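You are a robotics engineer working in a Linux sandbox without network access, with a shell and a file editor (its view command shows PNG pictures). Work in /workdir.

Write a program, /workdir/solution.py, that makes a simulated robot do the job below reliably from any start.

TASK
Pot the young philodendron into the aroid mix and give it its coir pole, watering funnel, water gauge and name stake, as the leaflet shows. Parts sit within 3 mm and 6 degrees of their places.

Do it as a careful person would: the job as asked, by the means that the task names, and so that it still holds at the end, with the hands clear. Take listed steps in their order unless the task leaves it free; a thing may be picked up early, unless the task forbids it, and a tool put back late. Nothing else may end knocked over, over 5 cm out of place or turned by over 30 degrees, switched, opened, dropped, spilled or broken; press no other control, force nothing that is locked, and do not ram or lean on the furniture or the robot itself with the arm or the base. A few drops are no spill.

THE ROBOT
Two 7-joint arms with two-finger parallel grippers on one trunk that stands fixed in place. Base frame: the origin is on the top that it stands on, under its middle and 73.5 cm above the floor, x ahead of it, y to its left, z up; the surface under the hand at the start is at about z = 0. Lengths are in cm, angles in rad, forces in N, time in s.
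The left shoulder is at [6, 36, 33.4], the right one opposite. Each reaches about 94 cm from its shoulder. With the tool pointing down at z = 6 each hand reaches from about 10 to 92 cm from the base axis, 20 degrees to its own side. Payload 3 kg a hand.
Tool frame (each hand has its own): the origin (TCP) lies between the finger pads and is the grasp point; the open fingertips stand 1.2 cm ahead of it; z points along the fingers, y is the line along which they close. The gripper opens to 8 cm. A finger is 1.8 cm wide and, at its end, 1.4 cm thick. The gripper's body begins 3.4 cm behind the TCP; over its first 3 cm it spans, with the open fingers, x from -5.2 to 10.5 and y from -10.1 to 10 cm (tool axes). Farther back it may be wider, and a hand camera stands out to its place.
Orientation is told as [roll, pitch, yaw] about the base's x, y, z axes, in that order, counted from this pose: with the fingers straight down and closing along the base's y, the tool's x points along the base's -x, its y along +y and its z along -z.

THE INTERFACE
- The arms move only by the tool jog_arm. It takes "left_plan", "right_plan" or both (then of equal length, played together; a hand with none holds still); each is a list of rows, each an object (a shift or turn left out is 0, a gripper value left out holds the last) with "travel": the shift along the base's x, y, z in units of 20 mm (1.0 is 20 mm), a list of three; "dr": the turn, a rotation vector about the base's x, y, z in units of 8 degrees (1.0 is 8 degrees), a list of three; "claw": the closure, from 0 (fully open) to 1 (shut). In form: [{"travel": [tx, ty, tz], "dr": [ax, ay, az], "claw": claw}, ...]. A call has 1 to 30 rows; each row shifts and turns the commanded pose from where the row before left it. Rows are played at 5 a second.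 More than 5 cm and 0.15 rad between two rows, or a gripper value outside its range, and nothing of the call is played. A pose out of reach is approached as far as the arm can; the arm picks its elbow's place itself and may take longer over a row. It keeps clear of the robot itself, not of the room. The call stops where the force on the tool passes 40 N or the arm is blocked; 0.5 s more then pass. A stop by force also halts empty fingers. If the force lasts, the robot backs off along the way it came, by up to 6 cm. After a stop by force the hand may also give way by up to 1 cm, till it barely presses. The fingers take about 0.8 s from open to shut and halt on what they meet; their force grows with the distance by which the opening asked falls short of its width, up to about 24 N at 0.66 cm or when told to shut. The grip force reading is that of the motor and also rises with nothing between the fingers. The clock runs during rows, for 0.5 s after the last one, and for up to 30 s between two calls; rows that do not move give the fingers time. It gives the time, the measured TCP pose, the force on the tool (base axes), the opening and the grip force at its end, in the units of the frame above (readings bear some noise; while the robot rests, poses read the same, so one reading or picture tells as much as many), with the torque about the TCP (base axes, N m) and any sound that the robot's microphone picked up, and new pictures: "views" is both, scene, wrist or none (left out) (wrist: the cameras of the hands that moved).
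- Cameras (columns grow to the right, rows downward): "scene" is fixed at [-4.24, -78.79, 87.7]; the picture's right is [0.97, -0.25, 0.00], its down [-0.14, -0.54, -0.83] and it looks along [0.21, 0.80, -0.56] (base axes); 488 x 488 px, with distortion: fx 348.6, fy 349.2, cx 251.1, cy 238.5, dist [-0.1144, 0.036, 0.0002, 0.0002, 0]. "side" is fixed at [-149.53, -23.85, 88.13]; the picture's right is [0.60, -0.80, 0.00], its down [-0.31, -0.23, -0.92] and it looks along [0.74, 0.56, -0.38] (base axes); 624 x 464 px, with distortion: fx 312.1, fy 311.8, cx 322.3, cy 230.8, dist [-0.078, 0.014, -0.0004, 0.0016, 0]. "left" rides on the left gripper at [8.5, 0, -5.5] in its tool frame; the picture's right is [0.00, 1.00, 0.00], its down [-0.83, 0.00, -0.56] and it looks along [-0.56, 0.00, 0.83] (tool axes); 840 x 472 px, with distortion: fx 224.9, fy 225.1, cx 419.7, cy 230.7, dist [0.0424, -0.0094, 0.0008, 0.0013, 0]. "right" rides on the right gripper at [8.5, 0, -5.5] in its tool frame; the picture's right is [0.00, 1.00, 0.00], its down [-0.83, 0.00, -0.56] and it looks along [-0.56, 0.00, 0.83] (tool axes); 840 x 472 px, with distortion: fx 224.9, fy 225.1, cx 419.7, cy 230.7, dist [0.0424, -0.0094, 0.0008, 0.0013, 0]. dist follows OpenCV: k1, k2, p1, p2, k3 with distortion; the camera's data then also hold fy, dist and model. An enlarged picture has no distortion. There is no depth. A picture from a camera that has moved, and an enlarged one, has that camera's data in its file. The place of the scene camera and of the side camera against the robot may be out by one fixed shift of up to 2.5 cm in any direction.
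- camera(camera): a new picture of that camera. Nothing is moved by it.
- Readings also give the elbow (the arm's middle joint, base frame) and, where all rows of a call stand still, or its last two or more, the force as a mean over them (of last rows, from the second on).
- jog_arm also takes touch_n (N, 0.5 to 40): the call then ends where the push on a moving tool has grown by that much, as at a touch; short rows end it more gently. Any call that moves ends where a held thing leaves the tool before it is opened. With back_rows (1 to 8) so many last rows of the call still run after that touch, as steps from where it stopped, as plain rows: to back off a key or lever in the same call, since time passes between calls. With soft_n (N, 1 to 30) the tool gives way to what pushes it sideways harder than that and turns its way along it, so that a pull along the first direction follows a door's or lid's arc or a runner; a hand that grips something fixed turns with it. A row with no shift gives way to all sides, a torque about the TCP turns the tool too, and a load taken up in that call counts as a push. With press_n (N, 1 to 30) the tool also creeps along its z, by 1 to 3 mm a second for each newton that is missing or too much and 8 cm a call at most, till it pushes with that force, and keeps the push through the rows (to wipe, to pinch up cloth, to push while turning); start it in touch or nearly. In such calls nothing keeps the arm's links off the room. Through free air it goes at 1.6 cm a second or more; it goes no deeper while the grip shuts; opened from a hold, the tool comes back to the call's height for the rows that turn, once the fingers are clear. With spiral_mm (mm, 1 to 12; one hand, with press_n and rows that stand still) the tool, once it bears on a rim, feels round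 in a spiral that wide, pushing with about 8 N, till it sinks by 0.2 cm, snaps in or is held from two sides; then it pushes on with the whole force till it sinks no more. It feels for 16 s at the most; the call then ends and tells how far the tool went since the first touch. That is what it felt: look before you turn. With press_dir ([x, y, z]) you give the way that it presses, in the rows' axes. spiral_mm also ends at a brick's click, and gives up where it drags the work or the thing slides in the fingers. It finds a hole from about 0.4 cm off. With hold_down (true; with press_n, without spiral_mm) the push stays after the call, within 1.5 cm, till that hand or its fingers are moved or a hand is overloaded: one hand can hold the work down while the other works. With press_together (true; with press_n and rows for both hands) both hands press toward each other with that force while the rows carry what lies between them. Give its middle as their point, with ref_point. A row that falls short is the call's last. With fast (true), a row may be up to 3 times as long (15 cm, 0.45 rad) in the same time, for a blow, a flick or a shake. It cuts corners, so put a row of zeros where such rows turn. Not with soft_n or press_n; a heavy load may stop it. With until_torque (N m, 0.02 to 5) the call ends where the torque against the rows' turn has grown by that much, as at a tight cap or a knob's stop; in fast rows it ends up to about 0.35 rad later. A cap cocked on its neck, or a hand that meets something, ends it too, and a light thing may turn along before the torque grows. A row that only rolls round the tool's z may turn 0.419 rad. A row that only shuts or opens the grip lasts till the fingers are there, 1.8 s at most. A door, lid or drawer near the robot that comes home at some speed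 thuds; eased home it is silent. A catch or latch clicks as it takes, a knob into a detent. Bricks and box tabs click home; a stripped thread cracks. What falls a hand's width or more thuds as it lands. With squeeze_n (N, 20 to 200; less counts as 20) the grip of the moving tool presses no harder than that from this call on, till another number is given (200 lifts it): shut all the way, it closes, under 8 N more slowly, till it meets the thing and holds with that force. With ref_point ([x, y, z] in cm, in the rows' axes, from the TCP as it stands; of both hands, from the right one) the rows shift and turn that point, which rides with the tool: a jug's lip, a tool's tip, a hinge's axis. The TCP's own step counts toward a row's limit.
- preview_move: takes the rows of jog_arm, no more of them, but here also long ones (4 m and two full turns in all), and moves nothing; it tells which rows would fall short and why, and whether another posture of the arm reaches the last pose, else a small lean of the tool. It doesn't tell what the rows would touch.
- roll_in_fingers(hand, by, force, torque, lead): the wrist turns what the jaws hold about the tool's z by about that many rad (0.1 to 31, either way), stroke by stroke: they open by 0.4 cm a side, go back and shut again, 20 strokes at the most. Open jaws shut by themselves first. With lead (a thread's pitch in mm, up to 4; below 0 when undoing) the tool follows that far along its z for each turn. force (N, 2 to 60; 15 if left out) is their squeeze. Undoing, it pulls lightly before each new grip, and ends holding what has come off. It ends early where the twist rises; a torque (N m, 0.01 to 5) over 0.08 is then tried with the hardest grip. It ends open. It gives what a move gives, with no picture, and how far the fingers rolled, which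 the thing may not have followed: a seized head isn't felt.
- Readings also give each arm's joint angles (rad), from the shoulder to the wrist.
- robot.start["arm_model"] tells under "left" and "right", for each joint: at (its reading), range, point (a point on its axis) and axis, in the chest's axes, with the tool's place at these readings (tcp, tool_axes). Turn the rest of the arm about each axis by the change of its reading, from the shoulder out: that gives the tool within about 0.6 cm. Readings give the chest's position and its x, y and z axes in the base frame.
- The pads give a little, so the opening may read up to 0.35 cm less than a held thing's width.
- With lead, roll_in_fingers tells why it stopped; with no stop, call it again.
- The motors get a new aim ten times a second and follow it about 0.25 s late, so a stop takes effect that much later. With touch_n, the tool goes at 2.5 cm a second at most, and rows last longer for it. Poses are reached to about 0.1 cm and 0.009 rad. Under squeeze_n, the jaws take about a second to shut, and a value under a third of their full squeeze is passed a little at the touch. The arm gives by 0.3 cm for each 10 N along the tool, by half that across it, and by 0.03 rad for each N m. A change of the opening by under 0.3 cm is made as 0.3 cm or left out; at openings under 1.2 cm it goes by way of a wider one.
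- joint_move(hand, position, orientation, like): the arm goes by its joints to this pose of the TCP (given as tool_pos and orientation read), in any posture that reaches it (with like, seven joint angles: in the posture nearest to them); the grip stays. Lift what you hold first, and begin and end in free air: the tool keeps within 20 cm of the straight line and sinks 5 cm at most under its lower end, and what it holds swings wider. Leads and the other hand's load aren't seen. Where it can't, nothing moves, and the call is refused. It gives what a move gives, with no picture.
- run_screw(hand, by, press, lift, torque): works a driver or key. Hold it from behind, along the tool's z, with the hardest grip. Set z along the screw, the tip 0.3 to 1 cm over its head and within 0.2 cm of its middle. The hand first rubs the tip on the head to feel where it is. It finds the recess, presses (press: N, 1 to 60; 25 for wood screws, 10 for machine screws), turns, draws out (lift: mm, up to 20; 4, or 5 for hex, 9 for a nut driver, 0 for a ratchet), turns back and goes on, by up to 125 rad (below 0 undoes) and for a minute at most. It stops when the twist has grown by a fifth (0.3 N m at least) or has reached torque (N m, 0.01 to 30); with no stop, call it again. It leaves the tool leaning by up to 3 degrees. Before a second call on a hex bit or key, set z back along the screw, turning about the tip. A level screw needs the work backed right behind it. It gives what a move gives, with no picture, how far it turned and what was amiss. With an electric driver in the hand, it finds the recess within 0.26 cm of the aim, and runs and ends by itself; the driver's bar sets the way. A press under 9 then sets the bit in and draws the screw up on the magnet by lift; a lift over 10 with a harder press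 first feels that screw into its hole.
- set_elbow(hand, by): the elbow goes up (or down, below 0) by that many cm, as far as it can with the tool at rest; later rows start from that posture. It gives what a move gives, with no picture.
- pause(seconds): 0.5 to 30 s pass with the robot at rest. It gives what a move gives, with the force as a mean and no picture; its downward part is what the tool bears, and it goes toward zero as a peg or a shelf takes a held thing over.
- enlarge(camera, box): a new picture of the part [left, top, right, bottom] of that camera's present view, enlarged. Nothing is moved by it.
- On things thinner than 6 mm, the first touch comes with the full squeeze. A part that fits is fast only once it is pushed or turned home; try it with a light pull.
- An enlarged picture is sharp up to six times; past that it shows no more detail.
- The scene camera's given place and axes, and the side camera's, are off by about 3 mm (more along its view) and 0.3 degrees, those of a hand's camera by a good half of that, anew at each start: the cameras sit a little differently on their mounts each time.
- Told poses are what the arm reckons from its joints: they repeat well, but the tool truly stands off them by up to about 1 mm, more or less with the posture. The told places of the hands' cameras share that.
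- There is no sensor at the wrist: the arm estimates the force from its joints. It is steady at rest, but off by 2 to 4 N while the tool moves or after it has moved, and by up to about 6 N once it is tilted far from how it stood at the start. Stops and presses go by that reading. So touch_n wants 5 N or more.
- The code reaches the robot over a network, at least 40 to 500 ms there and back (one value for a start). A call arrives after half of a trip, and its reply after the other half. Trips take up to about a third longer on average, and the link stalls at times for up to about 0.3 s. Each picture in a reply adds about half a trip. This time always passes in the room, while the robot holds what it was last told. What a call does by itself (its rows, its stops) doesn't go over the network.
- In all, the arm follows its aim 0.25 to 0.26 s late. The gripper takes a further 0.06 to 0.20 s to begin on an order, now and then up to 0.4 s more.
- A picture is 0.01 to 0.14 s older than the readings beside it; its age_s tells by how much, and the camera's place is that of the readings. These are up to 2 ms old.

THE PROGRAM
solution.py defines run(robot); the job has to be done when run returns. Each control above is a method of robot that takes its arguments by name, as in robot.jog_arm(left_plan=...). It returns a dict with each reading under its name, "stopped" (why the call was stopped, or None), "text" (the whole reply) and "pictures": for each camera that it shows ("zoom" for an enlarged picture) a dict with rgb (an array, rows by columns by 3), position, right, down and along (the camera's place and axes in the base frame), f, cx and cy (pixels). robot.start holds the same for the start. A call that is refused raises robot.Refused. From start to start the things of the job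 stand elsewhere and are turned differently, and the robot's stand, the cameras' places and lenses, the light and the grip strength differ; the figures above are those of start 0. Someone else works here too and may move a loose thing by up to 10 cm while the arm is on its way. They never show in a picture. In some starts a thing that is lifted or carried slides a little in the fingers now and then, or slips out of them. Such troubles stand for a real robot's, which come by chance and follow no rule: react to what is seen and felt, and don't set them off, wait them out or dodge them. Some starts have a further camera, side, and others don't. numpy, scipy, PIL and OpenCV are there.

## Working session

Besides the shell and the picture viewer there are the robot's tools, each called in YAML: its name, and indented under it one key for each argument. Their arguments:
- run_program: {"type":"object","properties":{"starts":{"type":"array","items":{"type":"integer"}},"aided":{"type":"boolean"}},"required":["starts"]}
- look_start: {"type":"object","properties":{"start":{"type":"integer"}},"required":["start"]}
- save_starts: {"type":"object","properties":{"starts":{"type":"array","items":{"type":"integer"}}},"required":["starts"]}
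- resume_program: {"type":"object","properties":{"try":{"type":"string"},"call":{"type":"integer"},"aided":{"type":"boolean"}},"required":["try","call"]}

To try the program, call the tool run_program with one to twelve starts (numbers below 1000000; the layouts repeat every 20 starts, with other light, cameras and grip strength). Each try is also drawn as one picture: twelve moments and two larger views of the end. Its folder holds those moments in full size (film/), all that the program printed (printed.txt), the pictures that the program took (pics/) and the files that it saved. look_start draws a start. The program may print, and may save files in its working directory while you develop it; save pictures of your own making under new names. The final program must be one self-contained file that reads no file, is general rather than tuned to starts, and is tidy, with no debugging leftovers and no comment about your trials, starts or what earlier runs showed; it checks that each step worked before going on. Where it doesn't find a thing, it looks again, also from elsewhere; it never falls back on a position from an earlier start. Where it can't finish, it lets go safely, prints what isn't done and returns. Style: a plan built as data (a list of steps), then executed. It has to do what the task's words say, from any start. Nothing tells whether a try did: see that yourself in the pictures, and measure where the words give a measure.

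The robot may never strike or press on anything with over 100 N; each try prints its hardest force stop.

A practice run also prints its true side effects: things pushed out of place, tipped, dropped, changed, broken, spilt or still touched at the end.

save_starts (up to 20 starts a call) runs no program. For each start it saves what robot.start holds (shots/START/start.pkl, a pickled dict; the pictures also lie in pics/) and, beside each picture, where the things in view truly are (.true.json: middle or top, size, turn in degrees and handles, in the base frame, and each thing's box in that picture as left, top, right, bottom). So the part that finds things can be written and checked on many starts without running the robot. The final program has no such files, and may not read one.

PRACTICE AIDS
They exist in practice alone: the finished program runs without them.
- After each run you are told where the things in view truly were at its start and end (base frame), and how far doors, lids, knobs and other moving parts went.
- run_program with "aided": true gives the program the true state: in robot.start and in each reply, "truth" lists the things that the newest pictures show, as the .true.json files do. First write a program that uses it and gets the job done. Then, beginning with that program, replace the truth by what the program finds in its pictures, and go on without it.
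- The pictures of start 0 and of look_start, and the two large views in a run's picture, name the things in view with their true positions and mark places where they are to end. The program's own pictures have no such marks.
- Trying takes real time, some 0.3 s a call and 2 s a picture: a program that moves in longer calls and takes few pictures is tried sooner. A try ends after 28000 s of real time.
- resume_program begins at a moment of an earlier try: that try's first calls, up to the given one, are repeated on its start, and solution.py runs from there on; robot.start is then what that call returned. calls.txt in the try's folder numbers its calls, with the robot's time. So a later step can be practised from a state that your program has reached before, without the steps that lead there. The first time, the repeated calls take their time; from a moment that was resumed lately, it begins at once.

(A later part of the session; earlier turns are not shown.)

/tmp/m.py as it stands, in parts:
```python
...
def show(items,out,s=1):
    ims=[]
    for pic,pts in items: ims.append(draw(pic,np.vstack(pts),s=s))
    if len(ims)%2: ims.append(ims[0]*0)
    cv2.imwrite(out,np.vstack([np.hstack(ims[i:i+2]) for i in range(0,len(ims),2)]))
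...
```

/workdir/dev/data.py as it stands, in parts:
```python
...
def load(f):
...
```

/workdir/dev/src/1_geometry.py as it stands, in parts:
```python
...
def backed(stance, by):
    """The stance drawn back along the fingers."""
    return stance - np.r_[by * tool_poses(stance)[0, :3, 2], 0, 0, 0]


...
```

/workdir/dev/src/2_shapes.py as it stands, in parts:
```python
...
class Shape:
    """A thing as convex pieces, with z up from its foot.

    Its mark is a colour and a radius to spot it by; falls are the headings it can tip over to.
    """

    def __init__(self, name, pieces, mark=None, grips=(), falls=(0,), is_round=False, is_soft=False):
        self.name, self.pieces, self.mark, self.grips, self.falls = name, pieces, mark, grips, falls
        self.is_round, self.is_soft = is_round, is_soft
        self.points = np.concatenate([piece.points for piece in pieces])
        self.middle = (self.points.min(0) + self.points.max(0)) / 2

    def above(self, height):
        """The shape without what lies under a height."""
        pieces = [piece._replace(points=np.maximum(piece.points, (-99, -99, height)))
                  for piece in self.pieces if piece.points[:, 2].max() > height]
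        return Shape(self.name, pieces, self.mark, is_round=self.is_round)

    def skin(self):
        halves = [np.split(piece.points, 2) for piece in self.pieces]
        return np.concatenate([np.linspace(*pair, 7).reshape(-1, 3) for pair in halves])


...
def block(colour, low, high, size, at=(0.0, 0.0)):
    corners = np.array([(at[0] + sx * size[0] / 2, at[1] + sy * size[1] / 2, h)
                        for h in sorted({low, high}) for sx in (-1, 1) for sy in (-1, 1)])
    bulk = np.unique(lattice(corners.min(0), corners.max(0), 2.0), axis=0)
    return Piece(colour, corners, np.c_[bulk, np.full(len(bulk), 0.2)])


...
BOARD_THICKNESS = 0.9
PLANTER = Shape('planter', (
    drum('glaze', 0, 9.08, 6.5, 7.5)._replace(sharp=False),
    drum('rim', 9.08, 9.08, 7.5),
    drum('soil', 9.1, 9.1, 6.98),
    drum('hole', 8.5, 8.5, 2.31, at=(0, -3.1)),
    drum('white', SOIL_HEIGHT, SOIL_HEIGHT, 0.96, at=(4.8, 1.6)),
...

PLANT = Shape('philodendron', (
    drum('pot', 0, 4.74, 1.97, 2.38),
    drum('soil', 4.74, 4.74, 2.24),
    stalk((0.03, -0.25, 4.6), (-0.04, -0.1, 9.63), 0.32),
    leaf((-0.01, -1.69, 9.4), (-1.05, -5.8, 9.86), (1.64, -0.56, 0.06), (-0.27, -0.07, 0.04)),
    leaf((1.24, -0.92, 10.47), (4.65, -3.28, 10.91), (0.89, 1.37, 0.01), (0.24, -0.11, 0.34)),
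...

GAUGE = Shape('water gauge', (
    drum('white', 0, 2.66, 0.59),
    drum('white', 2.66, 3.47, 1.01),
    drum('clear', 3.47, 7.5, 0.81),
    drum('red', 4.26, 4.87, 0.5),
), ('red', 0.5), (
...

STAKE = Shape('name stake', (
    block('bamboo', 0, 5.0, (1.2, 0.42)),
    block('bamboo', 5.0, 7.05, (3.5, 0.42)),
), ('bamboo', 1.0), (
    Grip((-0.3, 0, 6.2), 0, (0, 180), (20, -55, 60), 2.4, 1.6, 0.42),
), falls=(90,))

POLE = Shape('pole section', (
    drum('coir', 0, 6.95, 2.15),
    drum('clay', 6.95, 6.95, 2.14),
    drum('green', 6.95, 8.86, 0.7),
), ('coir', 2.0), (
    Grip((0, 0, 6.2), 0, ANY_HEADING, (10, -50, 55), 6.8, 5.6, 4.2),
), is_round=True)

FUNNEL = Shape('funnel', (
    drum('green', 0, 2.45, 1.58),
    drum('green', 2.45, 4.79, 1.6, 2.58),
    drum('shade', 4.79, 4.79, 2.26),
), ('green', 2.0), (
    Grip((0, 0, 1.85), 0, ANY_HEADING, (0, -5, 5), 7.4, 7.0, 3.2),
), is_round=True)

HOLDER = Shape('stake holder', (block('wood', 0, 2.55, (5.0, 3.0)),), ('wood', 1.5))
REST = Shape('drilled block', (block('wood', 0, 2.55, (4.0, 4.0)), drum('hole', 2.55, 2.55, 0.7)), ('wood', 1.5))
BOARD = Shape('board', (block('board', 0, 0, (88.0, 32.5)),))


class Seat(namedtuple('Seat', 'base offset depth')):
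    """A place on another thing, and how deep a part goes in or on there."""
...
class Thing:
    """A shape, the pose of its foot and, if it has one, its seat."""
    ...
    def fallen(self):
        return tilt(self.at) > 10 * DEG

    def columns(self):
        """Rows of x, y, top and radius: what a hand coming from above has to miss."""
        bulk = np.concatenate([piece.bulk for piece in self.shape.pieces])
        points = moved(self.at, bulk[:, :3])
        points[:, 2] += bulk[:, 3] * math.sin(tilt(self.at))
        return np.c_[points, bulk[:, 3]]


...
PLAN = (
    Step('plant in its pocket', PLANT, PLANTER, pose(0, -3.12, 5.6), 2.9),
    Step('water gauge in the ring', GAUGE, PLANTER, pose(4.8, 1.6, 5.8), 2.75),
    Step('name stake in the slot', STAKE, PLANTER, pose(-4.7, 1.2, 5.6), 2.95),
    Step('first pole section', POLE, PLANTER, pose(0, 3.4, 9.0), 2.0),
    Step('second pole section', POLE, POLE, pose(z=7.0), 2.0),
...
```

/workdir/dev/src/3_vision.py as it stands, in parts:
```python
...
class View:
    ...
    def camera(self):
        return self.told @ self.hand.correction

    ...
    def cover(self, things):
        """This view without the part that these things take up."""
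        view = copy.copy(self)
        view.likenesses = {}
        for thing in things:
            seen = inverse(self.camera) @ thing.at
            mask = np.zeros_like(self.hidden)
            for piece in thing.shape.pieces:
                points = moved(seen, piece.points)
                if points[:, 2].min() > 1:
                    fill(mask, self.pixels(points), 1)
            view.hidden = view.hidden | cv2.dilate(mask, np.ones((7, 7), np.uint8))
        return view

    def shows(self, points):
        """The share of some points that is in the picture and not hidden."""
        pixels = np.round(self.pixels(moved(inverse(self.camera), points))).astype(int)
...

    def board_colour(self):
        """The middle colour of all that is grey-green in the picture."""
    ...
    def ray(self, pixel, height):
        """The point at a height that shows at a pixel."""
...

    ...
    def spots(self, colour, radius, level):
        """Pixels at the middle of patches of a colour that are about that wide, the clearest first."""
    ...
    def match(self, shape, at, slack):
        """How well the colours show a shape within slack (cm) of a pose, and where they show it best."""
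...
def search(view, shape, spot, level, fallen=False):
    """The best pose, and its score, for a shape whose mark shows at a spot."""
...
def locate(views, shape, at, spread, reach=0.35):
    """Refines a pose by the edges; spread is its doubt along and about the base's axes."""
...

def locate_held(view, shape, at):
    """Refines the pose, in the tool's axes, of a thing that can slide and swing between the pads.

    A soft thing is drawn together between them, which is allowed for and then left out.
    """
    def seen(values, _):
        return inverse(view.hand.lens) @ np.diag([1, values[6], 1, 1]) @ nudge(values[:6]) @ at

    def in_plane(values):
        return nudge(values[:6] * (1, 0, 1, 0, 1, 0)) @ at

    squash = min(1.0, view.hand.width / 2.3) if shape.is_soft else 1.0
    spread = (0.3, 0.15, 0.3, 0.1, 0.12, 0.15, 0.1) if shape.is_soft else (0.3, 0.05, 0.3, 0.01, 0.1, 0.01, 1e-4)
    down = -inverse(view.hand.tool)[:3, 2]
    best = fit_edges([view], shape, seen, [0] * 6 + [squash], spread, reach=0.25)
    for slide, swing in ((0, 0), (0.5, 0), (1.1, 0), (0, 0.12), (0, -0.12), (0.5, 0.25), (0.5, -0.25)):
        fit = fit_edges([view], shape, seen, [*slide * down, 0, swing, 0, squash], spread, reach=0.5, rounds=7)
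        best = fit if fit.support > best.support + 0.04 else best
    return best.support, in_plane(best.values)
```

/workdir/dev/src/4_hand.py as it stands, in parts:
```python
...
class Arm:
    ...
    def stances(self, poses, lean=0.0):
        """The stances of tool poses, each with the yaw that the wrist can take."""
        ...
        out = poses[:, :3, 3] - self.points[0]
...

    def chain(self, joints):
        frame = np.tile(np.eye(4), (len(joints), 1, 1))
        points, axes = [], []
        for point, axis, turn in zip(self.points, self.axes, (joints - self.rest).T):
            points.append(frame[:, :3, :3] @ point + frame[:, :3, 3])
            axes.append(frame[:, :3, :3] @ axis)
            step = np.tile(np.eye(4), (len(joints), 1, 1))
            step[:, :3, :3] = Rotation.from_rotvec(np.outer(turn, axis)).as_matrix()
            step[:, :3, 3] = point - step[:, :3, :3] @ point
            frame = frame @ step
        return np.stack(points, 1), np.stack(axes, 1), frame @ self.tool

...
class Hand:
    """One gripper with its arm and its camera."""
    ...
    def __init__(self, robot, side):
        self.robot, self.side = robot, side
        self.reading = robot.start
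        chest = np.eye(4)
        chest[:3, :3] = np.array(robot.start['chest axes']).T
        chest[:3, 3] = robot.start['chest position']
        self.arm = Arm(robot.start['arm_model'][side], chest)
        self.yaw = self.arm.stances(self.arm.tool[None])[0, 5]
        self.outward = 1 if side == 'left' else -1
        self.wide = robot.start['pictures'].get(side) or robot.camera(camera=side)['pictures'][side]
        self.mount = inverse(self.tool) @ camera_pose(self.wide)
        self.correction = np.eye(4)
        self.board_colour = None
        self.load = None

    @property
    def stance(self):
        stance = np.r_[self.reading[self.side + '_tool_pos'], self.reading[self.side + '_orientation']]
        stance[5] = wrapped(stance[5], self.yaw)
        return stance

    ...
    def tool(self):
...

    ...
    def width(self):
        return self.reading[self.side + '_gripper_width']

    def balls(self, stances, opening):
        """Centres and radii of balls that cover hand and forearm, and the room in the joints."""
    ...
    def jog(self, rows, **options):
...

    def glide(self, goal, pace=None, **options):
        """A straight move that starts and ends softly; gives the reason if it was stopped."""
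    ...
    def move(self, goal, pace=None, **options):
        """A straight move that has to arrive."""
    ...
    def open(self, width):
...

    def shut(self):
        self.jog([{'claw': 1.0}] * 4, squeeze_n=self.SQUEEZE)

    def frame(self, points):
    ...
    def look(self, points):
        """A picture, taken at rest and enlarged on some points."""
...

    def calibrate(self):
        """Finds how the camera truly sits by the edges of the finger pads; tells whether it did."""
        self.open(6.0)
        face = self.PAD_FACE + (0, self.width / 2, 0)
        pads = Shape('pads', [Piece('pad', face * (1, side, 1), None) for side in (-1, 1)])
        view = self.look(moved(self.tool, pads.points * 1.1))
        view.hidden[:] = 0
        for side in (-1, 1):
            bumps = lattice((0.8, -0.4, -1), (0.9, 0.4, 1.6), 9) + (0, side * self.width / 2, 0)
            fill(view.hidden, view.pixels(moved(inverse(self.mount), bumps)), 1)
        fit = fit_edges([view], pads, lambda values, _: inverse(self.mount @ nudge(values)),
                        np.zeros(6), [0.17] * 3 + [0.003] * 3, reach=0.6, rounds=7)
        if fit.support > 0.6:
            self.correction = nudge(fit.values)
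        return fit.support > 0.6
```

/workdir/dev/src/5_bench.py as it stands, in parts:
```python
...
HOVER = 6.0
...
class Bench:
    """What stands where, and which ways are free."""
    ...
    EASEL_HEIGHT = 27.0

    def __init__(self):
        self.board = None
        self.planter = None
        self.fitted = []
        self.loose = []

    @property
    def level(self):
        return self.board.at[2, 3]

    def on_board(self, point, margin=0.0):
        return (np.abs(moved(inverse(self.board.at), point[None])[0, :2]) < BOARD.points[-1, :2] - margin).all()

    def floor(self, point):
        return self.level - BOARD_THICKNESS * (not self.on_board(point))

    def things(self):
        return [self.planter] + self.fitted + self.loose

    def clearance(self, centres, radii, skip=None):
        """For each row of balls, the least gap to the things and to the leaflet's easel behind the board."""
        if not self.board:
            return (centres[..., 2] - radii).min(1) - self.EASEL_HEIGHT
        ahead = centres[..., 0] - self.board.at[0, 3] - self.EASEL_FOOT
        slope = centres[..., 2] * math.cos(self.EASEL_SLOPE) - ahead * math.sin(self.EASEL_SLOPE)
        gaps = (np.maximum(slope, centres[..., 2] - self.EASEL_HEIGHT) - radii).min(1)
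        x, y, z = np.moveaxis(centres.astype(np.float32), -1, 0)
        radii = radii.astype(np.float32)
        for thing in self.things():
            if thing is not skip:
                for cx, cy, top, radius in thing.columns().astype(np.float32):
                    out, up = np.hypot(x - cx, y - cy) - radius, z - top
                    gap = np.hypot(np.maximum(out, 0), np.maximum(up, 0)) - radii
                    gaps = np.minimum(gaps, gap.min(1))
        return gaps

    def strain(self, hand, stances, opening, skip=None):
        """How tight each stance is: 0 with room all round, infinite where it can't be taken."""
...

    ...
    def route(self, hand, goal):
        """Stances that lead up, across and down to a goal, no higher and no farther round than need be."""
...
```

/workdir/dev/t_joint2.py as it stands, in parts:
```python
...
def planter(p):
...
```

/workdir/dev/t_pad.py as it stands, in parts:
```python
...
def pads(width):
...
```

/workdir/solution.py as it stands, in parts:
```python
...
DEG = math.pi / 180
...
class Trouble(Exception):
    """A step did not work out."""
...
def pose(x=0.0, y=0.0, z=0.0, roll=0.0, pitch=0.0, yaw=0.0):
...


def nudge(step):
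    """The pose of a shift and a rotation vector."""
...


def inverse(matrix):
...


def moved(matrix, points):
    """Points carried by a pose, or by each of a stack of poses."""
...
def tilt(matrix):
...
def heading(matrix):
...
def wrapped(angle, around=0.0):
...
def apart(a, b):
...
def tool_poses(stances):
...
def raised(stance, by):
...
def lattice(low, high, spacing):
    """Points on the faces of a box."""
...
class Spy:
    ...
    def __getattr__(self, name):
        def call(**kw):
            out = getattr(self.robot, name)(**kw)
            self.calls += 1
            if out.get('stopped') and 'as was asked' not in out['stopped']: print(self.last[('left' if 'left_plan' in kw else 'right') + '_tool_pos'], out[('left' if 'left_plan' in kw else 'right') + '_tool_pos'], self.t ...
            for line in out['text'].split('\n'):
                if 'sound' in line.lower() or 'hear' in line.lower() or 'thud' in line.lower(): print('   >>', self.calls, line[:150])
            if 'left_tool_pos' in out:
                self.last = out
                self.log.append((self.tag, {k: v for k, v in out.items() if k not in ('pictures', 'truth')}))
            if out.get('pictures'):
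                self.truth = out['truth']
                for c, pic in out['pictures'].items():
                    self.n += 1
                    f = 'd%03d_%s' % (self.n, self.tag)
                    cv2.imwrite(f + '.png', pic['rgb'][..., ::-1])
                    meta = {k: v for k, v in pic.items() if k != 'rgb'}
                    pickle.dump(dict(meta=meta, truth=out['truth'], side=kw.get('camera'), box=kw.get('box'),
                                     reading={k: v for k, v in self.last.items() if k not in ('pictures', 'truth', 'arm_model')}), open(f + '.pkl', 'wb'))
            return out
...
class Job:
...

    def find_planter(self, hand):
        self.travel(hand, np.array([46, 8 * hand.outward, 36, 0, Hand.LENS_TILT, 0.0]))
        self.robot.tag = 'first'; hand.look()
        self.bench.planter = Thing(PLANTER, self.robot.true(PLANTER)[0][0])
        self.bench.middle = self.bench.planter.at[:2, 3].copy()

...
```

View /workdir/view/a.png

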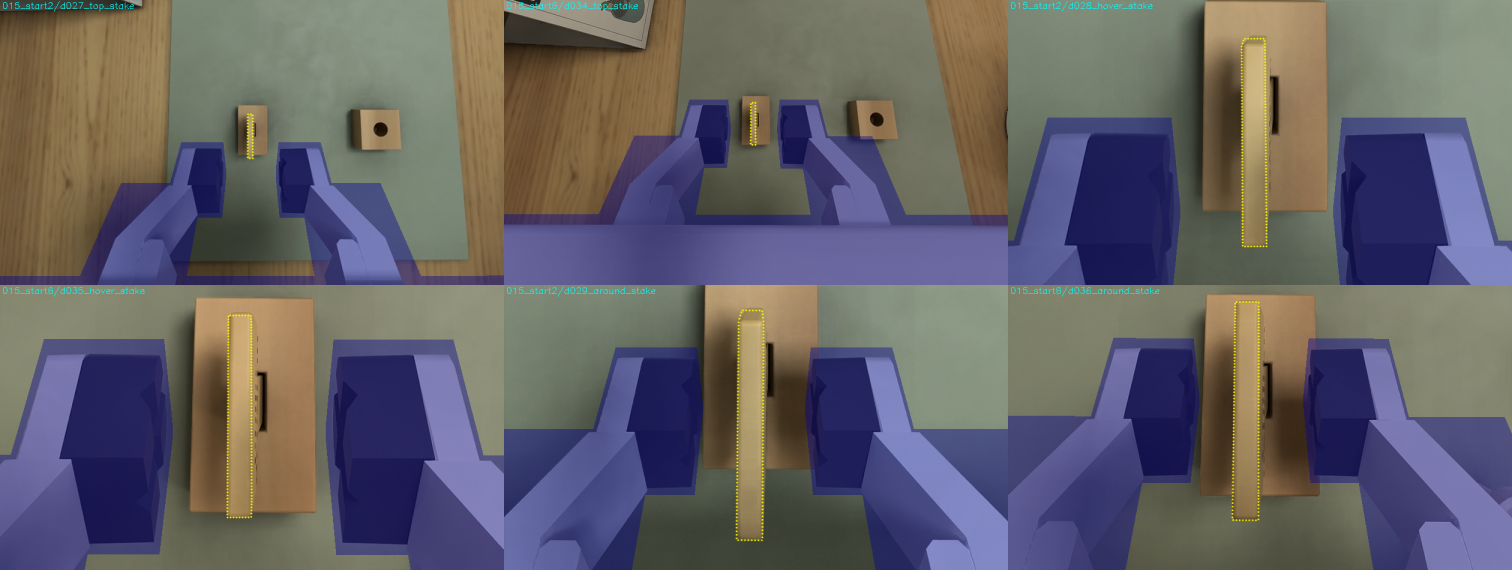

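```bash
cd /workdir; python - <<'E'
p='dev/src/2_shapes.py'; s=open(p).read()
s=s.replace('''    Its mark is a colour and a radius to spot it by; falls are the headings it can tip over to.
    """

    def __init__(self, name, pieces, mark=None, grips=(), falls=(0,), is_round=False, is_soft=False):
        self.name, self.pieces, self.mark, self.grips, self.falls = name, pieces, mark, grips, falls
        self.is_round, self.is_soft = is_round, is_soft
''','''    Its mark is a colour and a radius to spot it by; falls are the headings it can tip over to.
    A hollow thing goes over a peg, any other into a hole.
    """

    def __init__(self, name, pieces, mark=None, grips=(), falls=(0,), is_round=False, is_soft=False, is_hollow=False):
        self.name, self.pieces, self.mark, self.grips, self.falls = name, pieces, mark, grips, falls
        self.is_round, self.is_soft, self.is_hollow = is_round, is_soft, is_hollow
''')
s=s.replace('''6.8, 5.6, 4.2),
), is_round=True)''','''6.8, 5.6, 4.2),
), is_round=True, is_hollow=True)''').replace('''7.4, 7.0, 3.2),
), is_round=True)''','''7.4, 7.0, 3.2),
), is_round=True, is_hollow=True)''')
s=s.replace('''    @property
    def middle(self):
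        return moved(self.at, self.shape.middle[None])[0]
''','''    @property
    def middle(self):
        return moved(self.at, self.shape.middle[None])[0]

    @property
    def showing(self):
        """The shape without what is sunk in its seat."""
        return self.shape.above(self.seat.depth) if self.seat and not self.shape.is_hollow else self.shape
''')
s=s.replace('''BOARD = Shape('board', (block('board', 0, 0, (88.0, 32.5)),))
''','''BOARD = Shape('board', (block('board', 0, 0, (88.0, 32.5)),))
PLANTER_TOP = Shape('planter top', PLANTER.pieces[1:2])
IN_HOLDER = (pose(z=0.4), 2.15)
''')
open(p,'w').write(s)
p='dev/src/3_vision.py'; s=open(p).read()
s=s.replace("            for piece in thing.shape.pieces:\n                points = moved(seen, piece.points)","            for piece in thing.showing.pieces:\n                points = moved(seen, piece.points)")
open(p,'w').write(s)
E
cat > dev/src/6_scout.py <<'E'


# ---------------------------------------------------------------- finding the things

SURE = 0.17
LOOSE_SHAPES = (PLANT, POLE, FUNNEL, REST, HOLDER, GAUGE)


def doubt(shape, shift=0.4, height=0.03, lean=0.0):
    """How far a pose may be out, along and about the base's axes."""
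    return shift, shift, height, lean, lean, 0.0 if shape.is_round else 0.25 * shift


def confirm(view, shape, at, spread):
    """Refines a pose and gives it with a measure of how sure it is that the shape is there."""
    support, at = locate([view], shape, at, spread)
    return support * view.match(shape, at, 0.1)[0], at


class Scout:
    """Takes the hands about, one at a time, and keeps the bench's record true by their cameras."""

    PARKED = (38, 48, 38)
    OVERVIEWS = ((46, 8, 36), (54, 24, 40), (36, 24, 40))
    STATIONS = ((11, 23, 30), (0, 33, 30), (16, 12, 38), (-6, 18, 38))

    def __init__(self, robot):
        self.hands = [Hand(robot, side) for side in ('left', 'right')]
        self.bench = Bench()

    def park(self, hand):
        goal = np.r_[np.multiply(self.PARKED, (1, hand.outward, 1)), 0, 0, 0]
        if np.abs(goal - hand.stance).max() > 1:
            for stance in self.bench.route(hand, goal):
                hand.move(stance)

    def travel(self, hand, goal):
        for other in self.hands:
            if other is not hand:
                self.park(other)
        for stance in self.bench.route(hand, goal):
            hand.move(stance)

    def look_down(self, hand, place, area):
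        """A picture of an area from a place, with the camera looking straight down."""
        stance = np.r_[place, 0, math.acos(hand.mount[2, 2]), 0]
        while self.bench.board and self.bench.strain(hand, stance[None], 8)[0] > 0.5 and stance[2] < 50:
            stance = raised(stance, 3)
        self.travel(hand, stance)
        if not hand.calibrated:
            hand.calibrate()
        hand.open(8)
        view = hand.look(area)
        if hand.board_colour is None:
            hand.board_colour = view.board_colour()
        return view if hand.board_colour is not None else None

    def find_planter(self):
        bench = self.bench
        for x, y, z in self.OVERVIEWS:
            for hand in self.hands:
                view = self.look_down(hand, (x, y * hand.outward, z), lattice((10, -70, 0), (70, 70, 0), 99))
                for spot in view.spots(*PLANTER.mark, BOARD_THICKNESS)[:4] if view else ():
                    at = search(view, PLANTER, spot, BOARD_THICKNESS)[1]
                    sure, at = confirm(view, PLANTER, at, doubt(PLANTER))
                    if sure > SURE:
                        bench.planter = Thing(PLANTER, at)
                        board = view.match(BOARD, at, 6.0)[1]
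                        bench.board = Thing(BOARD, locate([view], BOARD, board, doubt(BOARD, 1.0, 0), 1.5)[1])
                        self.take_stock(view)
                        return
        raise Trouble('the planter was not found')

    def spot(self, view, shape, fallen=False):
        """The things of a shape that a picture shows on the bench, standing or fallen."""
        bench, found = self.bench, []
        for spot in view.spots(*shape.mark, bench.level)[:8]:
            point = view.ray(spot, bench.level + 2)
            if not bench.on_board(point, -10) or not view.shows(point[None]):
                continue
            score, at = search(view, shape, spot, bench.floor(point), fallen)
            if score > 0.25:
                sure, at = confirm(view, shape, at, doubt(shape, 0.4, 0.03 + 0.2 * fallen, 0.1 * fallen))
                if sure > SURE:
                    found.append(Thing(shape, at))
                    view = view.cover(found[-1:])
        return found

    def take_stock(self, view, wanted=None):
        """Brings the list of loose things up to date, and gives those of the wanted shape that show."""
        bench, seen = self.bench, []
        view = view.cover([Thing(PLANTER_TOP, bench.planter.at)] + bench.fitted)
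        for shape in LOOSE_SHAPES:
            seen += self.spot(view.cover(seen), shape)
        for holder in [thing for thing in seen if thing.shape is HOLDER]:
            if holder.at[:3, 0] @ bench.planter.at[:3, 0] < 0:
                holder.at = holder.at @ pose(yaw=math.pi)
            seat = Seat(holder, *IN_HOLDER)
            stake = Thing(STAKE, seat.at, seat)
            if confirm(view, stake.showing, stake.at, doubt(STAKE, 0.15, lean=0.05))[0] > SURE:
                seen.append(stake)
        if wanted and not any(thing.shape is wanted for thing in seen):
            seen += self.spot(view.cover(seen), wanted, fallen=True)
        view = view.cover(seen)
        hidden = [old for old in bench.loose if view.shows(old.points) < 0.7 or not old.shape.grips]
        bench.loose = list(seen)
        for old in hidden:
            same = [thing for thing in bench.loose + bench.fitted if thing.shape is old.shape]
            if len(same) < max(1, sum(step.shape is old.shape for step in PLAN)):
                if all(apart(old.at, thing.at) > 3 for thing in same):
                    bench.loose.append(old)
        return [thing for thing in seen if thing.shape is wanted]

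    def find(self, shape):
        """Loose things of a shape, freshly seen; it looks first on the side where one last was."""
        x, y = self.bench.planter.at[:2, 3]
        last = [thing.middle[1] for thing in self.bench.loose if thing.shape is shape]
        hands = sorted(self.hands, key=lambda hand: -hand.outward * (np.mean(last) - y) if last else abs(hand.stance[1]))
        for ahead, aside, height in self.STATIONS:
            for hand in hands:
                area = lattice((x - 15, -2, 0), (x + 18, 48, 0), 99) * (1, hand.outward, 1) + (0, y, 0)
                view = self.look_down(hand, (x + ahead, y + aside * hand.outward, height), area)
                found = self.take_stock(view, shape) if view else []
                if found:
                    return found
        raise Trouble(f'no {shape.name} was found')

    def sight(self, hand, thing, spread):
        """Looks at a thing from where the hand is and corrects its pose; tells whether it is there."""
        shape, others = thing.showing, [other for other in self.bench.fitted if other is not thing]
        view = hand.look(moved(thing.at, shape.points))
        eye = view.camera[:3, 3]
        view = view.cover([other for other in others if other.hides(thing, eye)] + hand.loads())
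        trials = [confirm(view, shape, thing.at, spread)]
        if trials[0][0] < 2 * SURE:
            trials.append(confirm(view, shape, view.match(shape, thing.at, 1.2)[1], spread))
        sure, at = max(trials, key=lambda trial: trial[0])
        if sure > SURE:
            self.bench.shift(thing, at)
        return sure > SURE
E
cat > dev/src/7_job.py <<'E'


# ---------------------------------------------------------------- doing the steps

class Job:
    """Carries out the steps of the plan and checks each of them."""

    TRIES = 6
    PECKS = ((0, 0), (0, 0), (0.13, 0), (-0.13, 0), (0, 0.13), (0, -0.13), (0.26, 0), (-0.26, 0))

    def __init__(self, robot):
        self.scout = Scout(robot)
        self.bench = self.scout.bench

    def do(self, step):
        base = [thing for thing in [self.bench.planter] + self.bench.fitted if thing.shape is step.base][-1]
        seat = Seat(base, step.offset, step.depth)
        for _ in range(self.TRIES):
            try:
                return self.fit(self.scout.find(step.shape), seat)
            except Trouble as trouble:
                print(f'{step.title}: {trouble}')
                self.let_go()
        raise Trouble(f'{step.title} did not work')

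    def choose(self, things, seat):
        """The thing to take, the hand for it and its grasp."""
        things = sorted(things, key=lambda thing: (thing.fallen, apart(thing.at, seat.at)))
        for across in (False, True):
            for thing in things:
                side = 1 if thing.middle[1] > self.bench.planter.at[1, 3] else -1
                hand = next(hand for hand in self.scout.hands if (hand.outward != side) == across)
                grasp = self.bench.grasp(hand, thing, seat)
                if grasp:
                    return thing, hand, grasp
        raise Trouble('no hand can take it there')

    def fit(self, things, seat):
        thing, hand, grasp = self.choose(things, seat)
        self.take(hand, thing, grasp)
        part = self.put(hand, grasp, seat)
        self.bench.fitted.append(part)

    def take(self, hand, thing, grasp):
        """Comes to a thing along the fingers, looking on the way, then grips and lifts it."""
        def pick():
            return hand.arm.stance(thing.at @ grasp.hold, grasp.pick)

        self.scout.travel(hand, backed(grasp.pick, HOVER))
        hand.open(grasp.grip.opening)
        for back in (HOVER / 2, 0, 0):
            if not self.scout.sight(hand, thing, doubt(thing.shape)):
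                raise Trouble('it is no longer where it was')
            if np.linalg.norm(pick()[:3] - grasp.pick[:3]) > 0.8:
                raise Trouble('it has been moved')
            hand.move(backed(pick(), back), 1.0, touch_n=8)
        hand.grip(thing, grasp)
        self.bench.remove(thing)
        hand.move(raised(hand.stance, 3.5), 1.0)
        hand.check_load()

    def place(self, hand, grasp, seat):
        """The stance that brings the load, as it now sits in the fingers, onto a seat."""
        goal = seat.at
        if hand.load.shape.is_round:
            goal = goal @ pose(yaw=heading(inverse(goal) @ tool_poses(grasp.place)[0] @ hand.load.at))
        return hand.arm.stance(goal @ inverse(hand.load.at), grasp.place)

    def put(self, hand, grasp, seat):
        """Carries the load over a seat, looks at both, lowers it home and lets go."""
        shape = hand.load.shape
        over = raised(self.place(hand, grasp, seat), seat.depth + 2.5)
        if seat.base.shape is POLE:
            over[:2] += 3.5 * np.array([math.cos(over[5]), math.sin(over[5])])
        for peck in self.PECKS:
            self.scout.travel(hand, over)
            hand.check_load()
            if not self.scout.sight(hand, seat.base, doubt(seat.base.shape)):
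                raise Trouble(f'the {seat.base.shape.name} is not where it was')
            hand.see_load()
            home = self.place(hand, grasp, seat)
            home[:2] += pose(yaw=home[5])[:2, :2] @ peck
            hand.move(raised(home, seat.depth + 2.5), 1.0)
            hand.move(raised(home, seat.depth + 0.4), 1.0, touch_n=8)
            hand.glide(raised(home, -0.2), 0.15, touch_n=6)
            hand.check_load()
            if hand.stance[2] - home[2] < 0.25:
                break
            hand.move(raised(hand.stance, seat.depth + 1), 0.8)
        else:
            raise Trouble('it does not go home')
        part = Thing(shape, hand.tool @ hand.load.at, seat)
        hand.release(grasp.grip.release)
        hand.move(backed(hand.stance, HOVER), 1.0)
        if not self.scout.sight(hand, part, doubt(shape, 0.3, 0.1, 0.03)):
            raise Trouble('it did not stay in its place')
        return part

    def let_go(self):
        for hand in self.scout.hands:
            if hand.stance[2] < 28:
                hand.load = None
                hand.glide(backed(hand.stance, HOVER), 1.0)


def run(robot):
    job = Job(robot)
    left = list(PLAN)
    try:
        job.scout.find_planter()
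        while left:
            job.do(left[0])
            left.pop(0)
    except (Trouble, robot.Refused) as trouble:
        print(f'Stopped: {trouble}. Not done: {", ".join(step.title for step in left)}.')
    for hand in job.scout.hands:
        job.scout.park(hand)
E
python - <<'E'
p='/workdir/dev/src/4_hand.py'; s=open(p).read()
s=s.replace('''    def chain(self, joints):''','''    def stance(self, tool, near):
        """The stance of a tool pose, with the wrist the same way round as in another stance."""
        stance = self.stances(tool[None])[0]
        stance[5] = wrapped(stance[5], near[5])
        return stance

    def chain(self, joints):''')
s=s.replace('''        self.correction = np.eye(4)
        self.board_colour = None
        self.load = None
''','''        self.correction = np.eye(4)
        self.calibrated = False
        self.board_colour = None
        self.load = None
        self.bias = np.eye(4)
''')
s=s.replace('''    def shut(self):
        self.jog([{'claw': 1.0}] * 4, squeeze_n=self.SQUEEZE)
''','''    def grip(self, thing, grasp):
        """Shuts the fingers on a thing, which they bring to their middle."""
        at = inverse(self.tool) @ thing.at
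        self.jog([{'claw': 1.0}] * 4, squeeze_n=self.SQUEEZE)
        at[1, 3] -= moved(at, np.array([grasp.grip.point]))[0, 1]
        self.load = Thing(thing.shape, at)
        self.check_load()

    def release(self, opening):
        self.open(opening)
        self.load = None

    def loads(self):
        return [Thing(self.load.shape, self.tool @ self.load.at)] if self.load else []

    def check_load(self):
        if self.width < 0.2:
            self.load = None
            raise Trouble('the fingers are empty')

    def see_load(self):
        """Looks how the load now sits between the fingers."""
        view = self.look(self.loads()[0].points)
        support, at = locate_held(view, self.load.shape, self.load.at)
        if support > 0.3 and self.load.shape is not STAKE:
            self.load.at = at
''')
s=s.replace('''"""Finds how the camera truly sits by the edges of the finger pads; tells whether it did."""''','''"""Finds how the camera truly sits by the edges of the finger pads."""''')
s=s.replace('''            self.correction = nudge(fit.values)
        return fit.support > 0.6''','''            self.correction, self.calibrated = nudge(fit.values), True''')
open(p,'w').write(s)
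p='/workdir/dev/src/5_bench.py'; s=open(p).read()
s=s.replace('''    def clearance(self''','''    def shift(self, thing, at):
        """Gives a thing a new pose; what is seated on it goes along."""
        change, thing.at = at @ inverse(thing.at), at
        for other in self.fitted + self.loose:
            if other.seat and other.seat.base is thing:
                self.shift(other, change @ other.at)

    def remove(self, thing):
        self.loose = [other for other in self.loose if other is not thing]
        self.fitted = [other for other in self.fitted if other is not thing]

    def clearance(self''')
open(p,'w').write(s)
p='/workdir/dev/src/2_shapes.py'; s=open(p).read()
s=s.replace('''    def columns(self):''','''    def hides(self, other, eye):
        """Whether this thing would be in front, where it and another show at the same spot."""
        if self.seat and self.seat.base is other:
            return True
        if other.seat and other.seat.base is self:
            return False
        return np.linalg.norm(self.middle - eye) < np.linalg.norm(other.middle - eye)

    def columns(self):''')
open(p,'w').write(s)
E
cat > dev/src/x_spy.py <<'E'


# ================================================================ DEV ONLY
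import pickle, time, traceback
NAMES = {'planter': ('planter', (0, 0, 5.5)), 'philodendron': ('philodendron', (-0.33, -1.83, 7.6)),
         'water gauge': ('gauge', (0, 0, 3.9)), 'name stake': ('stake', (0, 0, 3.55)),
         'pole section': ('pole', (0, 0, 4.5)), 'funnel': ('funnel', (0, 0, 2.4)), 'board': ('board', (0, 0, 0.9))}
LOG = open('log.txt', 'w')
def log(*a):
    print('[%d p%d]' % (SPY.calls, SPY.n), *a, file=LOG, flush=True)
np.set_printoptions(precision=2, suppress=True, linewidth=200)


class Spy:
    def __init__(self, robot):
        self.robot = robot; self.start = robot.start; self.Refused = robot.Refused
        self.truth = list(robot.start.get('truth', [])); self.tag = ''; self.n = 0; self.last = robot.start; self.calls = 0
        self.hands = {}
    def __getattr__(self, name):
        def call(**kw):
            out = getattr(self.robot, name)(**kw)
            self.calls += 1
            side = 'left' if 'left_plan' in kw or kw.get('hand') == 'left' else 'right'
            if name in ('jog_arm', 'joint_move'):
                log(name[:3], side[0], len(kw.get(side + '_plan', [])), np.array(out[side + '_tool_pos']), (np.array(out[side + '_orientation']) / DEG).round(1), 'w', out[side + '_gripper_width'], 'F', out[side + '_force'], (out.get('stopped') or '')[:75])
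            for line in out['text'].split('\n'):
                if line.startswith('heard'): log('   >>', line[:150])
            if 'left_tool_pos' in out: self.last = out
            if out.get('pictures'):
                self.truth = out.get('truth', [])
                for c, pic in out['pictures'].items():
                    self.n += 1
                    f = 'd%03d_%s' % (self.n, self.tag)
                    cv2.imwrite(f + '.png', pic['rgb'][..., ::-1])
                    meta = {k: v for k, v in pic.items() if k != 'rgb'}
                    h = self.hands.get(kw.get('camera'))
                    pickle.dump(dict(meta=meta, truth=self.truth, side=kw.get('camera'), box=kw.get('box'),
                                     hand=h and dict(mount=h.mount, correction=h.correction, board_colour=h.board_colour, load=h.load and (h.load.shape.name, h.load.at)),
                                     bench=self.bench.planter and [(t.shape.name, t.at, t.seat and t.seat.depth, t in self.bench.fitted) for t in self.bench.things() + [self.bench.board] if t],
                                     reading={k: v for k, v in self.last.items() if k not in ('pictures', 'truth', 'arm_model')}), open(f + '.pkl', 'wb'))
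            return out
        return call
    def error(self, shape, at):
        if shape.name not in NAMES or not self.truth: return ''
        key, c = NAMES[shape.name]
        centre = moved(at, np.array([c]))[0]
        found = [t for t in self.truth if key in t['name']]
        if not found: return 'no truth'
        t = min(found, key=lambda t: np.linalg.norm(centre - t['centre']))
        return 'err %s tilt %.1f/%s' % (centre - t['centre'], tilt(at) / DEG, t['tilt']) + ('' if shape.is_round else ' yaw %.1f/%s' % (heading(at) / DEG, t['yaw']))


def wrap(owner, name, before=None, after=None):
    old = getattr(owner, name) if not isinstance(owner, dict) else owner[name]
    def new(*a, **k):
        if before: before(*a, **k)
        t0 = time.process_time()
        out = old(*a, **k)
        if after: after(out, time.process_time() - t0, *a, **k)
        return out
    if isinstance(owner, dict): owner[name] = new
    else: setattr(owner, name, new)


def tag(text): SPY.tag = text
def short(shape): return NAMES.get(shape.name, (shape.name.split()[-1],))[0]
wrap(Scout, '__init__', after=lambda o, t, s, r: (SPY.hands.update({h.side: h for h in s.hands}), setattr(SPY, 'bench', s.bench)))
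wrap(Scout, 'look_down', before=lambda s, h, *a: tag('survey_' + h.side))
wrap(Hand, 'calibrate', before=lambda h: tag('pads_' + h.side), after=lambda o, t, h: (tag('survey_' + h.side), log('calibrated', h.calibrated, h.correction[:3, 3])))
wrap(Scout, 'find_planter', after=lambda o, t, s: log('planter', SPY.error(PLANTER, s.bench.planter.at), 'board', SPY.error(BOARD, s.bench.board.at)))
wrap(Scout, 'take_stock', after=lambda o, t, s, *a: log('stock %.1fs' % t, *['\n      %s %s %s' % (short(x.shape), x.middle, SPY.error(x.shape, x.at)) for x in s.bench.loose]))
wrap(Scout, 'sight', before=lambda s, h, th, *a, **k: tag(('base_' if h.load else 'sight_') + short(th.shape)), after=lambda o, t, s, h, th, *a, **k: log('SIGHT', short(th.shape), o, th.at[:3, 3], SPY.error(th.shape, th.at)))
wrap(globals(), 'confirm', after=lambda o, t, v, sh, *a, **k: log('    confirm', sh.name, '%.2f' % o[0], o[1][:3, 3], 'tilt %.0f' % (tilt(o[1]) / DEG)))
wrap(globals(), 'locate_held', after=lambda o, t, v, sh, at, *a, **k: log('    held fit %.2f' % o[0], 'foot', (o[1] - at)[:3, 3], 'swing %.1f' % (tilt(inverse(at) @ o[1]) / DEG), 'before', SPY.error(sh, v.hand.tool @ at)))
wrap(Hand, 'see_load', before=lambda h, *a, **k: tag('held_' + short(h.load.shape)), after=lambda o, t, h, *a, **k: h.load and log('HELD', SPY.error(h.load.shape, h.tool @ h.load.at)))
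wrap(Bench, 'grasp', after=lambda o, t, b, h, th, seat, *a, **k: log('GRASP %.1fs' % t, h.side, short(th.shape), o and (th.shape.grips.index(o.grip), o.pick[:3], (o.pick[3:] / DEG).round(), o.place[:3], (o.place[3:] / DEG).round())))
_print = print
def print(*a, **k):
    if 'file' not in k: log('PRINT', *a); a = ('[%d p%d]' % (SPY.calls, SPY.n),) + a
    _print(*a, **k)
_run = run
def run(robot):
    global SPY
    SPY = Spy(robot)
    try: _run(SPY)
    finally: print('t', SPY.last['time'], 'cpu %.0f' % time.process_time())
E
cat > dev/build.sh <<'E'
#!/bin/bash
cd /workdir/dev/src
if [ "$1" = final ]; then cat [1-9]_*.py > /workdir/solution.py; else cat [1-9]_*.py x_spy.py $1 > /workdir/solution.py; fi
python -m py_compile /workdir/solution.py && wc -l /workdir/solution.py
E
chmod +x dev/build.sh; dev/build.sh
```

```text
1368 /workdir/solution.py
```

```bash
cd /workdir; cat > dev/fake.py <<'E'
import pickle, json, time, sys, glob, os, numpy as np
for f in sorted(glob.glob('/workdir/dev/src/[1-9]_*.py')): exec(compile(open(f).read(),f,'exec'))
np.set_printoptions(precision=1, suppress=True, linewidth=160)
NAMES = {'planter': ('planter', (0, 0, 5.5)), 'philodendron': ('philodendron', (-0.33, -1.83, 7.6)),
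         'water gauge': ('gauge', (0, 0, 3.9)), 'name stake': ('stake', (0, 0, 3.55)),
         'pole section': ('pole', (0, 0, 4.5)), 'funnel': ('funnel', (0, 0, 2.4))}
LAY=pickle.load(open('/workdir/dev/layouts.pkl','rb'))
class Fake:
    class Refused(Exception): pass
def truth(s,shape):
    key,c=NAMES[shape.name]; out=[]
    for t in LAY[s]:
        if key in t['name']:
            at=pose(*t['centre'],yaw=t['yaw']*DEG*(not shape.is_round))@pose(*(-np.array(c))); out.append(at)
    return out
def make(s):
    f=Fake(); f.start=pickle.load(open(f'/workdir/shots/{s}/start.pkl','rb'))
    job=Job(f); b=job.bench
    if not truth(s,PLANTER): return None
    b.planter=Thing(PLANTER,truth(s,PLANTER)[0]); x,y=b.planter.at[:2,3]
    b.board=Thing(BOARD,pose(x+1.2,y,.9,yaw=-90*DEG))
    b.loose=[Thing(S,a) for S in (PLANT,GAUGE,POLE,FUNNEL) for a in truth(s,S)]
    h=Thing(HOLDER,pose(x+8,y+30,.9,yaw=-90*DEG)); seat=Seat(h,*IN_HOLDER)
    b.loose+=[h,Thing(REST,pose(x-5,y+30,.9)),Thing(STAKE,seat.at,seat)]
    return job
E
cat > dev/t_plan.py <<'E'
exec(open('/workdir/dev/fake.py').read())
for s in map(int, sys.argv[1:]):
    job=make(s)
    if not job: continue
    b=job.bench; out=f'{s:2d} '; t0=time.time()
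    for step in PLAN:
        base=[t for t in [b.planter]+b.fitted if t.shape is step.base][-1]; seat=Seat(base,step.offset,step.depth)
        c=[t for t in b.loose if t.shape is step.shape]
        if c:
            try:
                th,h,g=job.choose(c,seat)
                ga=[b.clearance(*h.balls(x[None],w)[:2],th)[0] for x,w in ((g.pick,g.grip.opening),(g.place,g.grip.release))]
                out+=' %s p%d %d>%d c%.1f,%.1f |'%(h.side[0],round(g.pick[4]/DEG),round(g.pick[5]/DEG),round(g.place[5]/DEG),*np.minimum(ga,9))
            except Trouble: out+=' NONE |'; th=c[0]
            b.remove(th)
        else: out+=' - |'
        b.fitted.append(Thing(step.shape,seat.at,seat))
    print(out,'%.0fs'%(time.time()-t0),flush=True)
E
(python dev/t_plan.py 0 1 2 3 4 5 6 7 8 9 > /tmp/a.txt 2>&1 & python dev/t_plan.py 10 11 12 13 14 15 16 17 18 19 > /tmp/b.txt 2>&1; wait); cat /tmp/a.txt /tmp/b.txt
```

```text
 0  l p10 92>-163 c8.8,8.9 | l p20 0>0 c3.9,1.3 | l p50 90>90 c2.7,0.6 | r p15 15>30 c2.9,1.3 | r p10 30>30 c3.0,3.7 | r p10 0>0 c4.8,3.7 | l p0 0>0 c4.2,1.5 | 11s
 1  l p10 58>-163 c9.0,8.9 | l p20 75>0 c2.8,1.3 | l p50 90>90 c2.7,0.6 | r p15 0>30 c2.4,1.3 | r p10 -45>-45 c2.4,3.7 | r p10 0>0 c4.6,3.7 | NONE | 11s
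 2  l p10 -50>-163 c8.9,8.9 | l p20 -30>0 c3.2,1.3 | l p50 90>90 c2.7,0.6 | r p15 15>30 c2.5,1.3 | r p10 -30>-30 c2.7,3.7 | r p10 -15>-15 c3.3,3.7 | l p-5 30>30 c2.6,1.5 | 11s
 3  l p-10 -161>-163 c7.9,8.9 | l p30 -150>-75 c2.8,1.6 | l p35 90>90 c2.6,0.1 | r p20 -30>15 c2.9,1.4 | r p10 0>0 c3.7,3.7 | r p40 15>15 c5.7,3.5 | l p-5 30>30 c0.5,1.5 | 10s
 4  l p10 -72>-163 c5.7,8.9 | l p25 0>0 c3.8,1.3 | l p50 90>90 c2.7,0.6 | r p15 120>30 c1.9,1.3 | r p10 -15>-15 c2.8,3.7 | r p15 15>15 c5.5,3.7 | r p5 0>0 c5.7,1.5 | 11s
 5  l p25 30>-163 c8.3,8.7 | l p35 15>15 c1.4,1.6 | l p35 90>90 c2.6,0.1 | l p15 0>30 c2.3,1.3 | r p20 -45>-45 c3.1,3.6 | r p40 0>0 c7.8,3.5 | NONE | 11s
 6  l p-10 -182>-163 c8.3,8.9 | l p20 15>0 c1.8,1.3 | l p50 90>90 c2.7,0.6 | r p15 -30>30 c2.4,1.3 | r p10 0>0 c3.9,3.7 | r p25 15>15 c3.9,3.6 | l p-5 15>15 c2.9,1.5 | 11s
 8  l p10 62>-163 c6.7,8.9 | l p20 90>0 c3.0,1.3 | l p50 90>90 c2.7,0.6 | r p0 135>195 c2.0,1.4 | l p10 -15>-15 c2.1,3.7 | r p20 0>0 c5.3,3.6 | r p5 0>0 c3.4,1.5 | 11s
 9  l p10 -56>-163 c7.7,8.9 | l p20 0>0 c1.3,1.3 | l p35 90>90 c2.6,0.1 | r p20 -45>15 c2.8,1.4 | r p10 75>75 c2.7,3.6 | r p10 0>0 c4.2,3.7 | l p-5 0>0 c2.8,1.5 | 12s
10  l p30 -5>17 c6.6,8.7 | l p20 0>0 c3.0,1.3 | l p35 90>90 c2.6,0.1 | r p15 105>30 c1.4,1.3 | r p10 -15>-15 c4.5,3.7 | r p10 0>0 c4.7,3.7 | l p0 0>0 c2.3,1.5 | 11s
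11  l p30 -68>17 c8.8,8.7 | l p20 30>0 c3.2,1.3 | l p35 90>90 c2.6,0.1 | r p20 15>15 c2.7,1.4 | r p15 75>75 c3.4,3.6 | r p35 0>0 c9.0,3.5 | NONE | 10s
12  l p50 36>-163 c7.2,8.7 | l p20 0>0 c4.0,1.3 | l p35 90>90 c2.6,0.1 | r p30 -60>15 c1.8,1.5 | r p10 0>0 c3.6,3.7 | r p35 45>45 c4.9,3.5 | l p-5 30>30 c0.2,1.5 | 10s
13  l p10 -78>17 c9.0,8.9 | l p20 0>0 c3.1,1.3 | l p50 90>90 c2.7,0.6 | r p15 -45>30 c1.7,1.3 | r p10 -45>-45 c2.6,3.7 | r p10 -30>-30 c3.7,3.7 | r p5 0>0 c1.2,1.5 | 11s
14  l p15 30>-163 c9.0,8.8 | - | l p50 90>90 c2.7,0.6 | r p15 -30>30 c2.8,1.3 | r p20 60>60 c3.0,3.6 | r p10 0>0 c4.0,3.7 | l p-5 30>30 c1.5,1.5 | 9s
15  l p0 -174>-163 c5.5,9.0 | l p40 75>15 c2.4,1.6 | l p35 90>90 c2.6,0.1 | r p15 0>30 c2.8,1.3 | r p20 45>45 c3.8,3.6 | r p40 15>15 c4.0,3.5 | l p-5 15>15 c1.9,1.5 | 11s
16  l p10 -129>-163 c9.0,8.9 | l p15 0>0 c1.9,1.0 | l p30 90>90 c2.6,0.1 | r p15 15>30 c2.9,1.3 | r p10 45>45 c3.8,3.7 | r p20 15>15 c3.7,3.6 | l p0 0>0 c3.9,1.5 | 12s
18  l p50 -123>-163 c5.2,8.7 | l p20 90>0 c2.1,1.3 | l p35 90>90 c2.6,0.1 | r p30 -60>15 c2.2,1.5 | r p10 0>0 c2.8,3.7 | r p15 0>0 c5.3,3.7 | NONE | 11s
19  l p10 -68>17 c6.0,8.9 | l p20 0>0 c3.0,1.3 | l p50 90>90 c2.7,0.6 | r p15 15>30 c2.1,1.3 | r p10 -15>-15 c4.0,3.7 | r p10 0>0 c3.3,3.7 | l p0 0>0 c3.9,1.5 | 12s
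```

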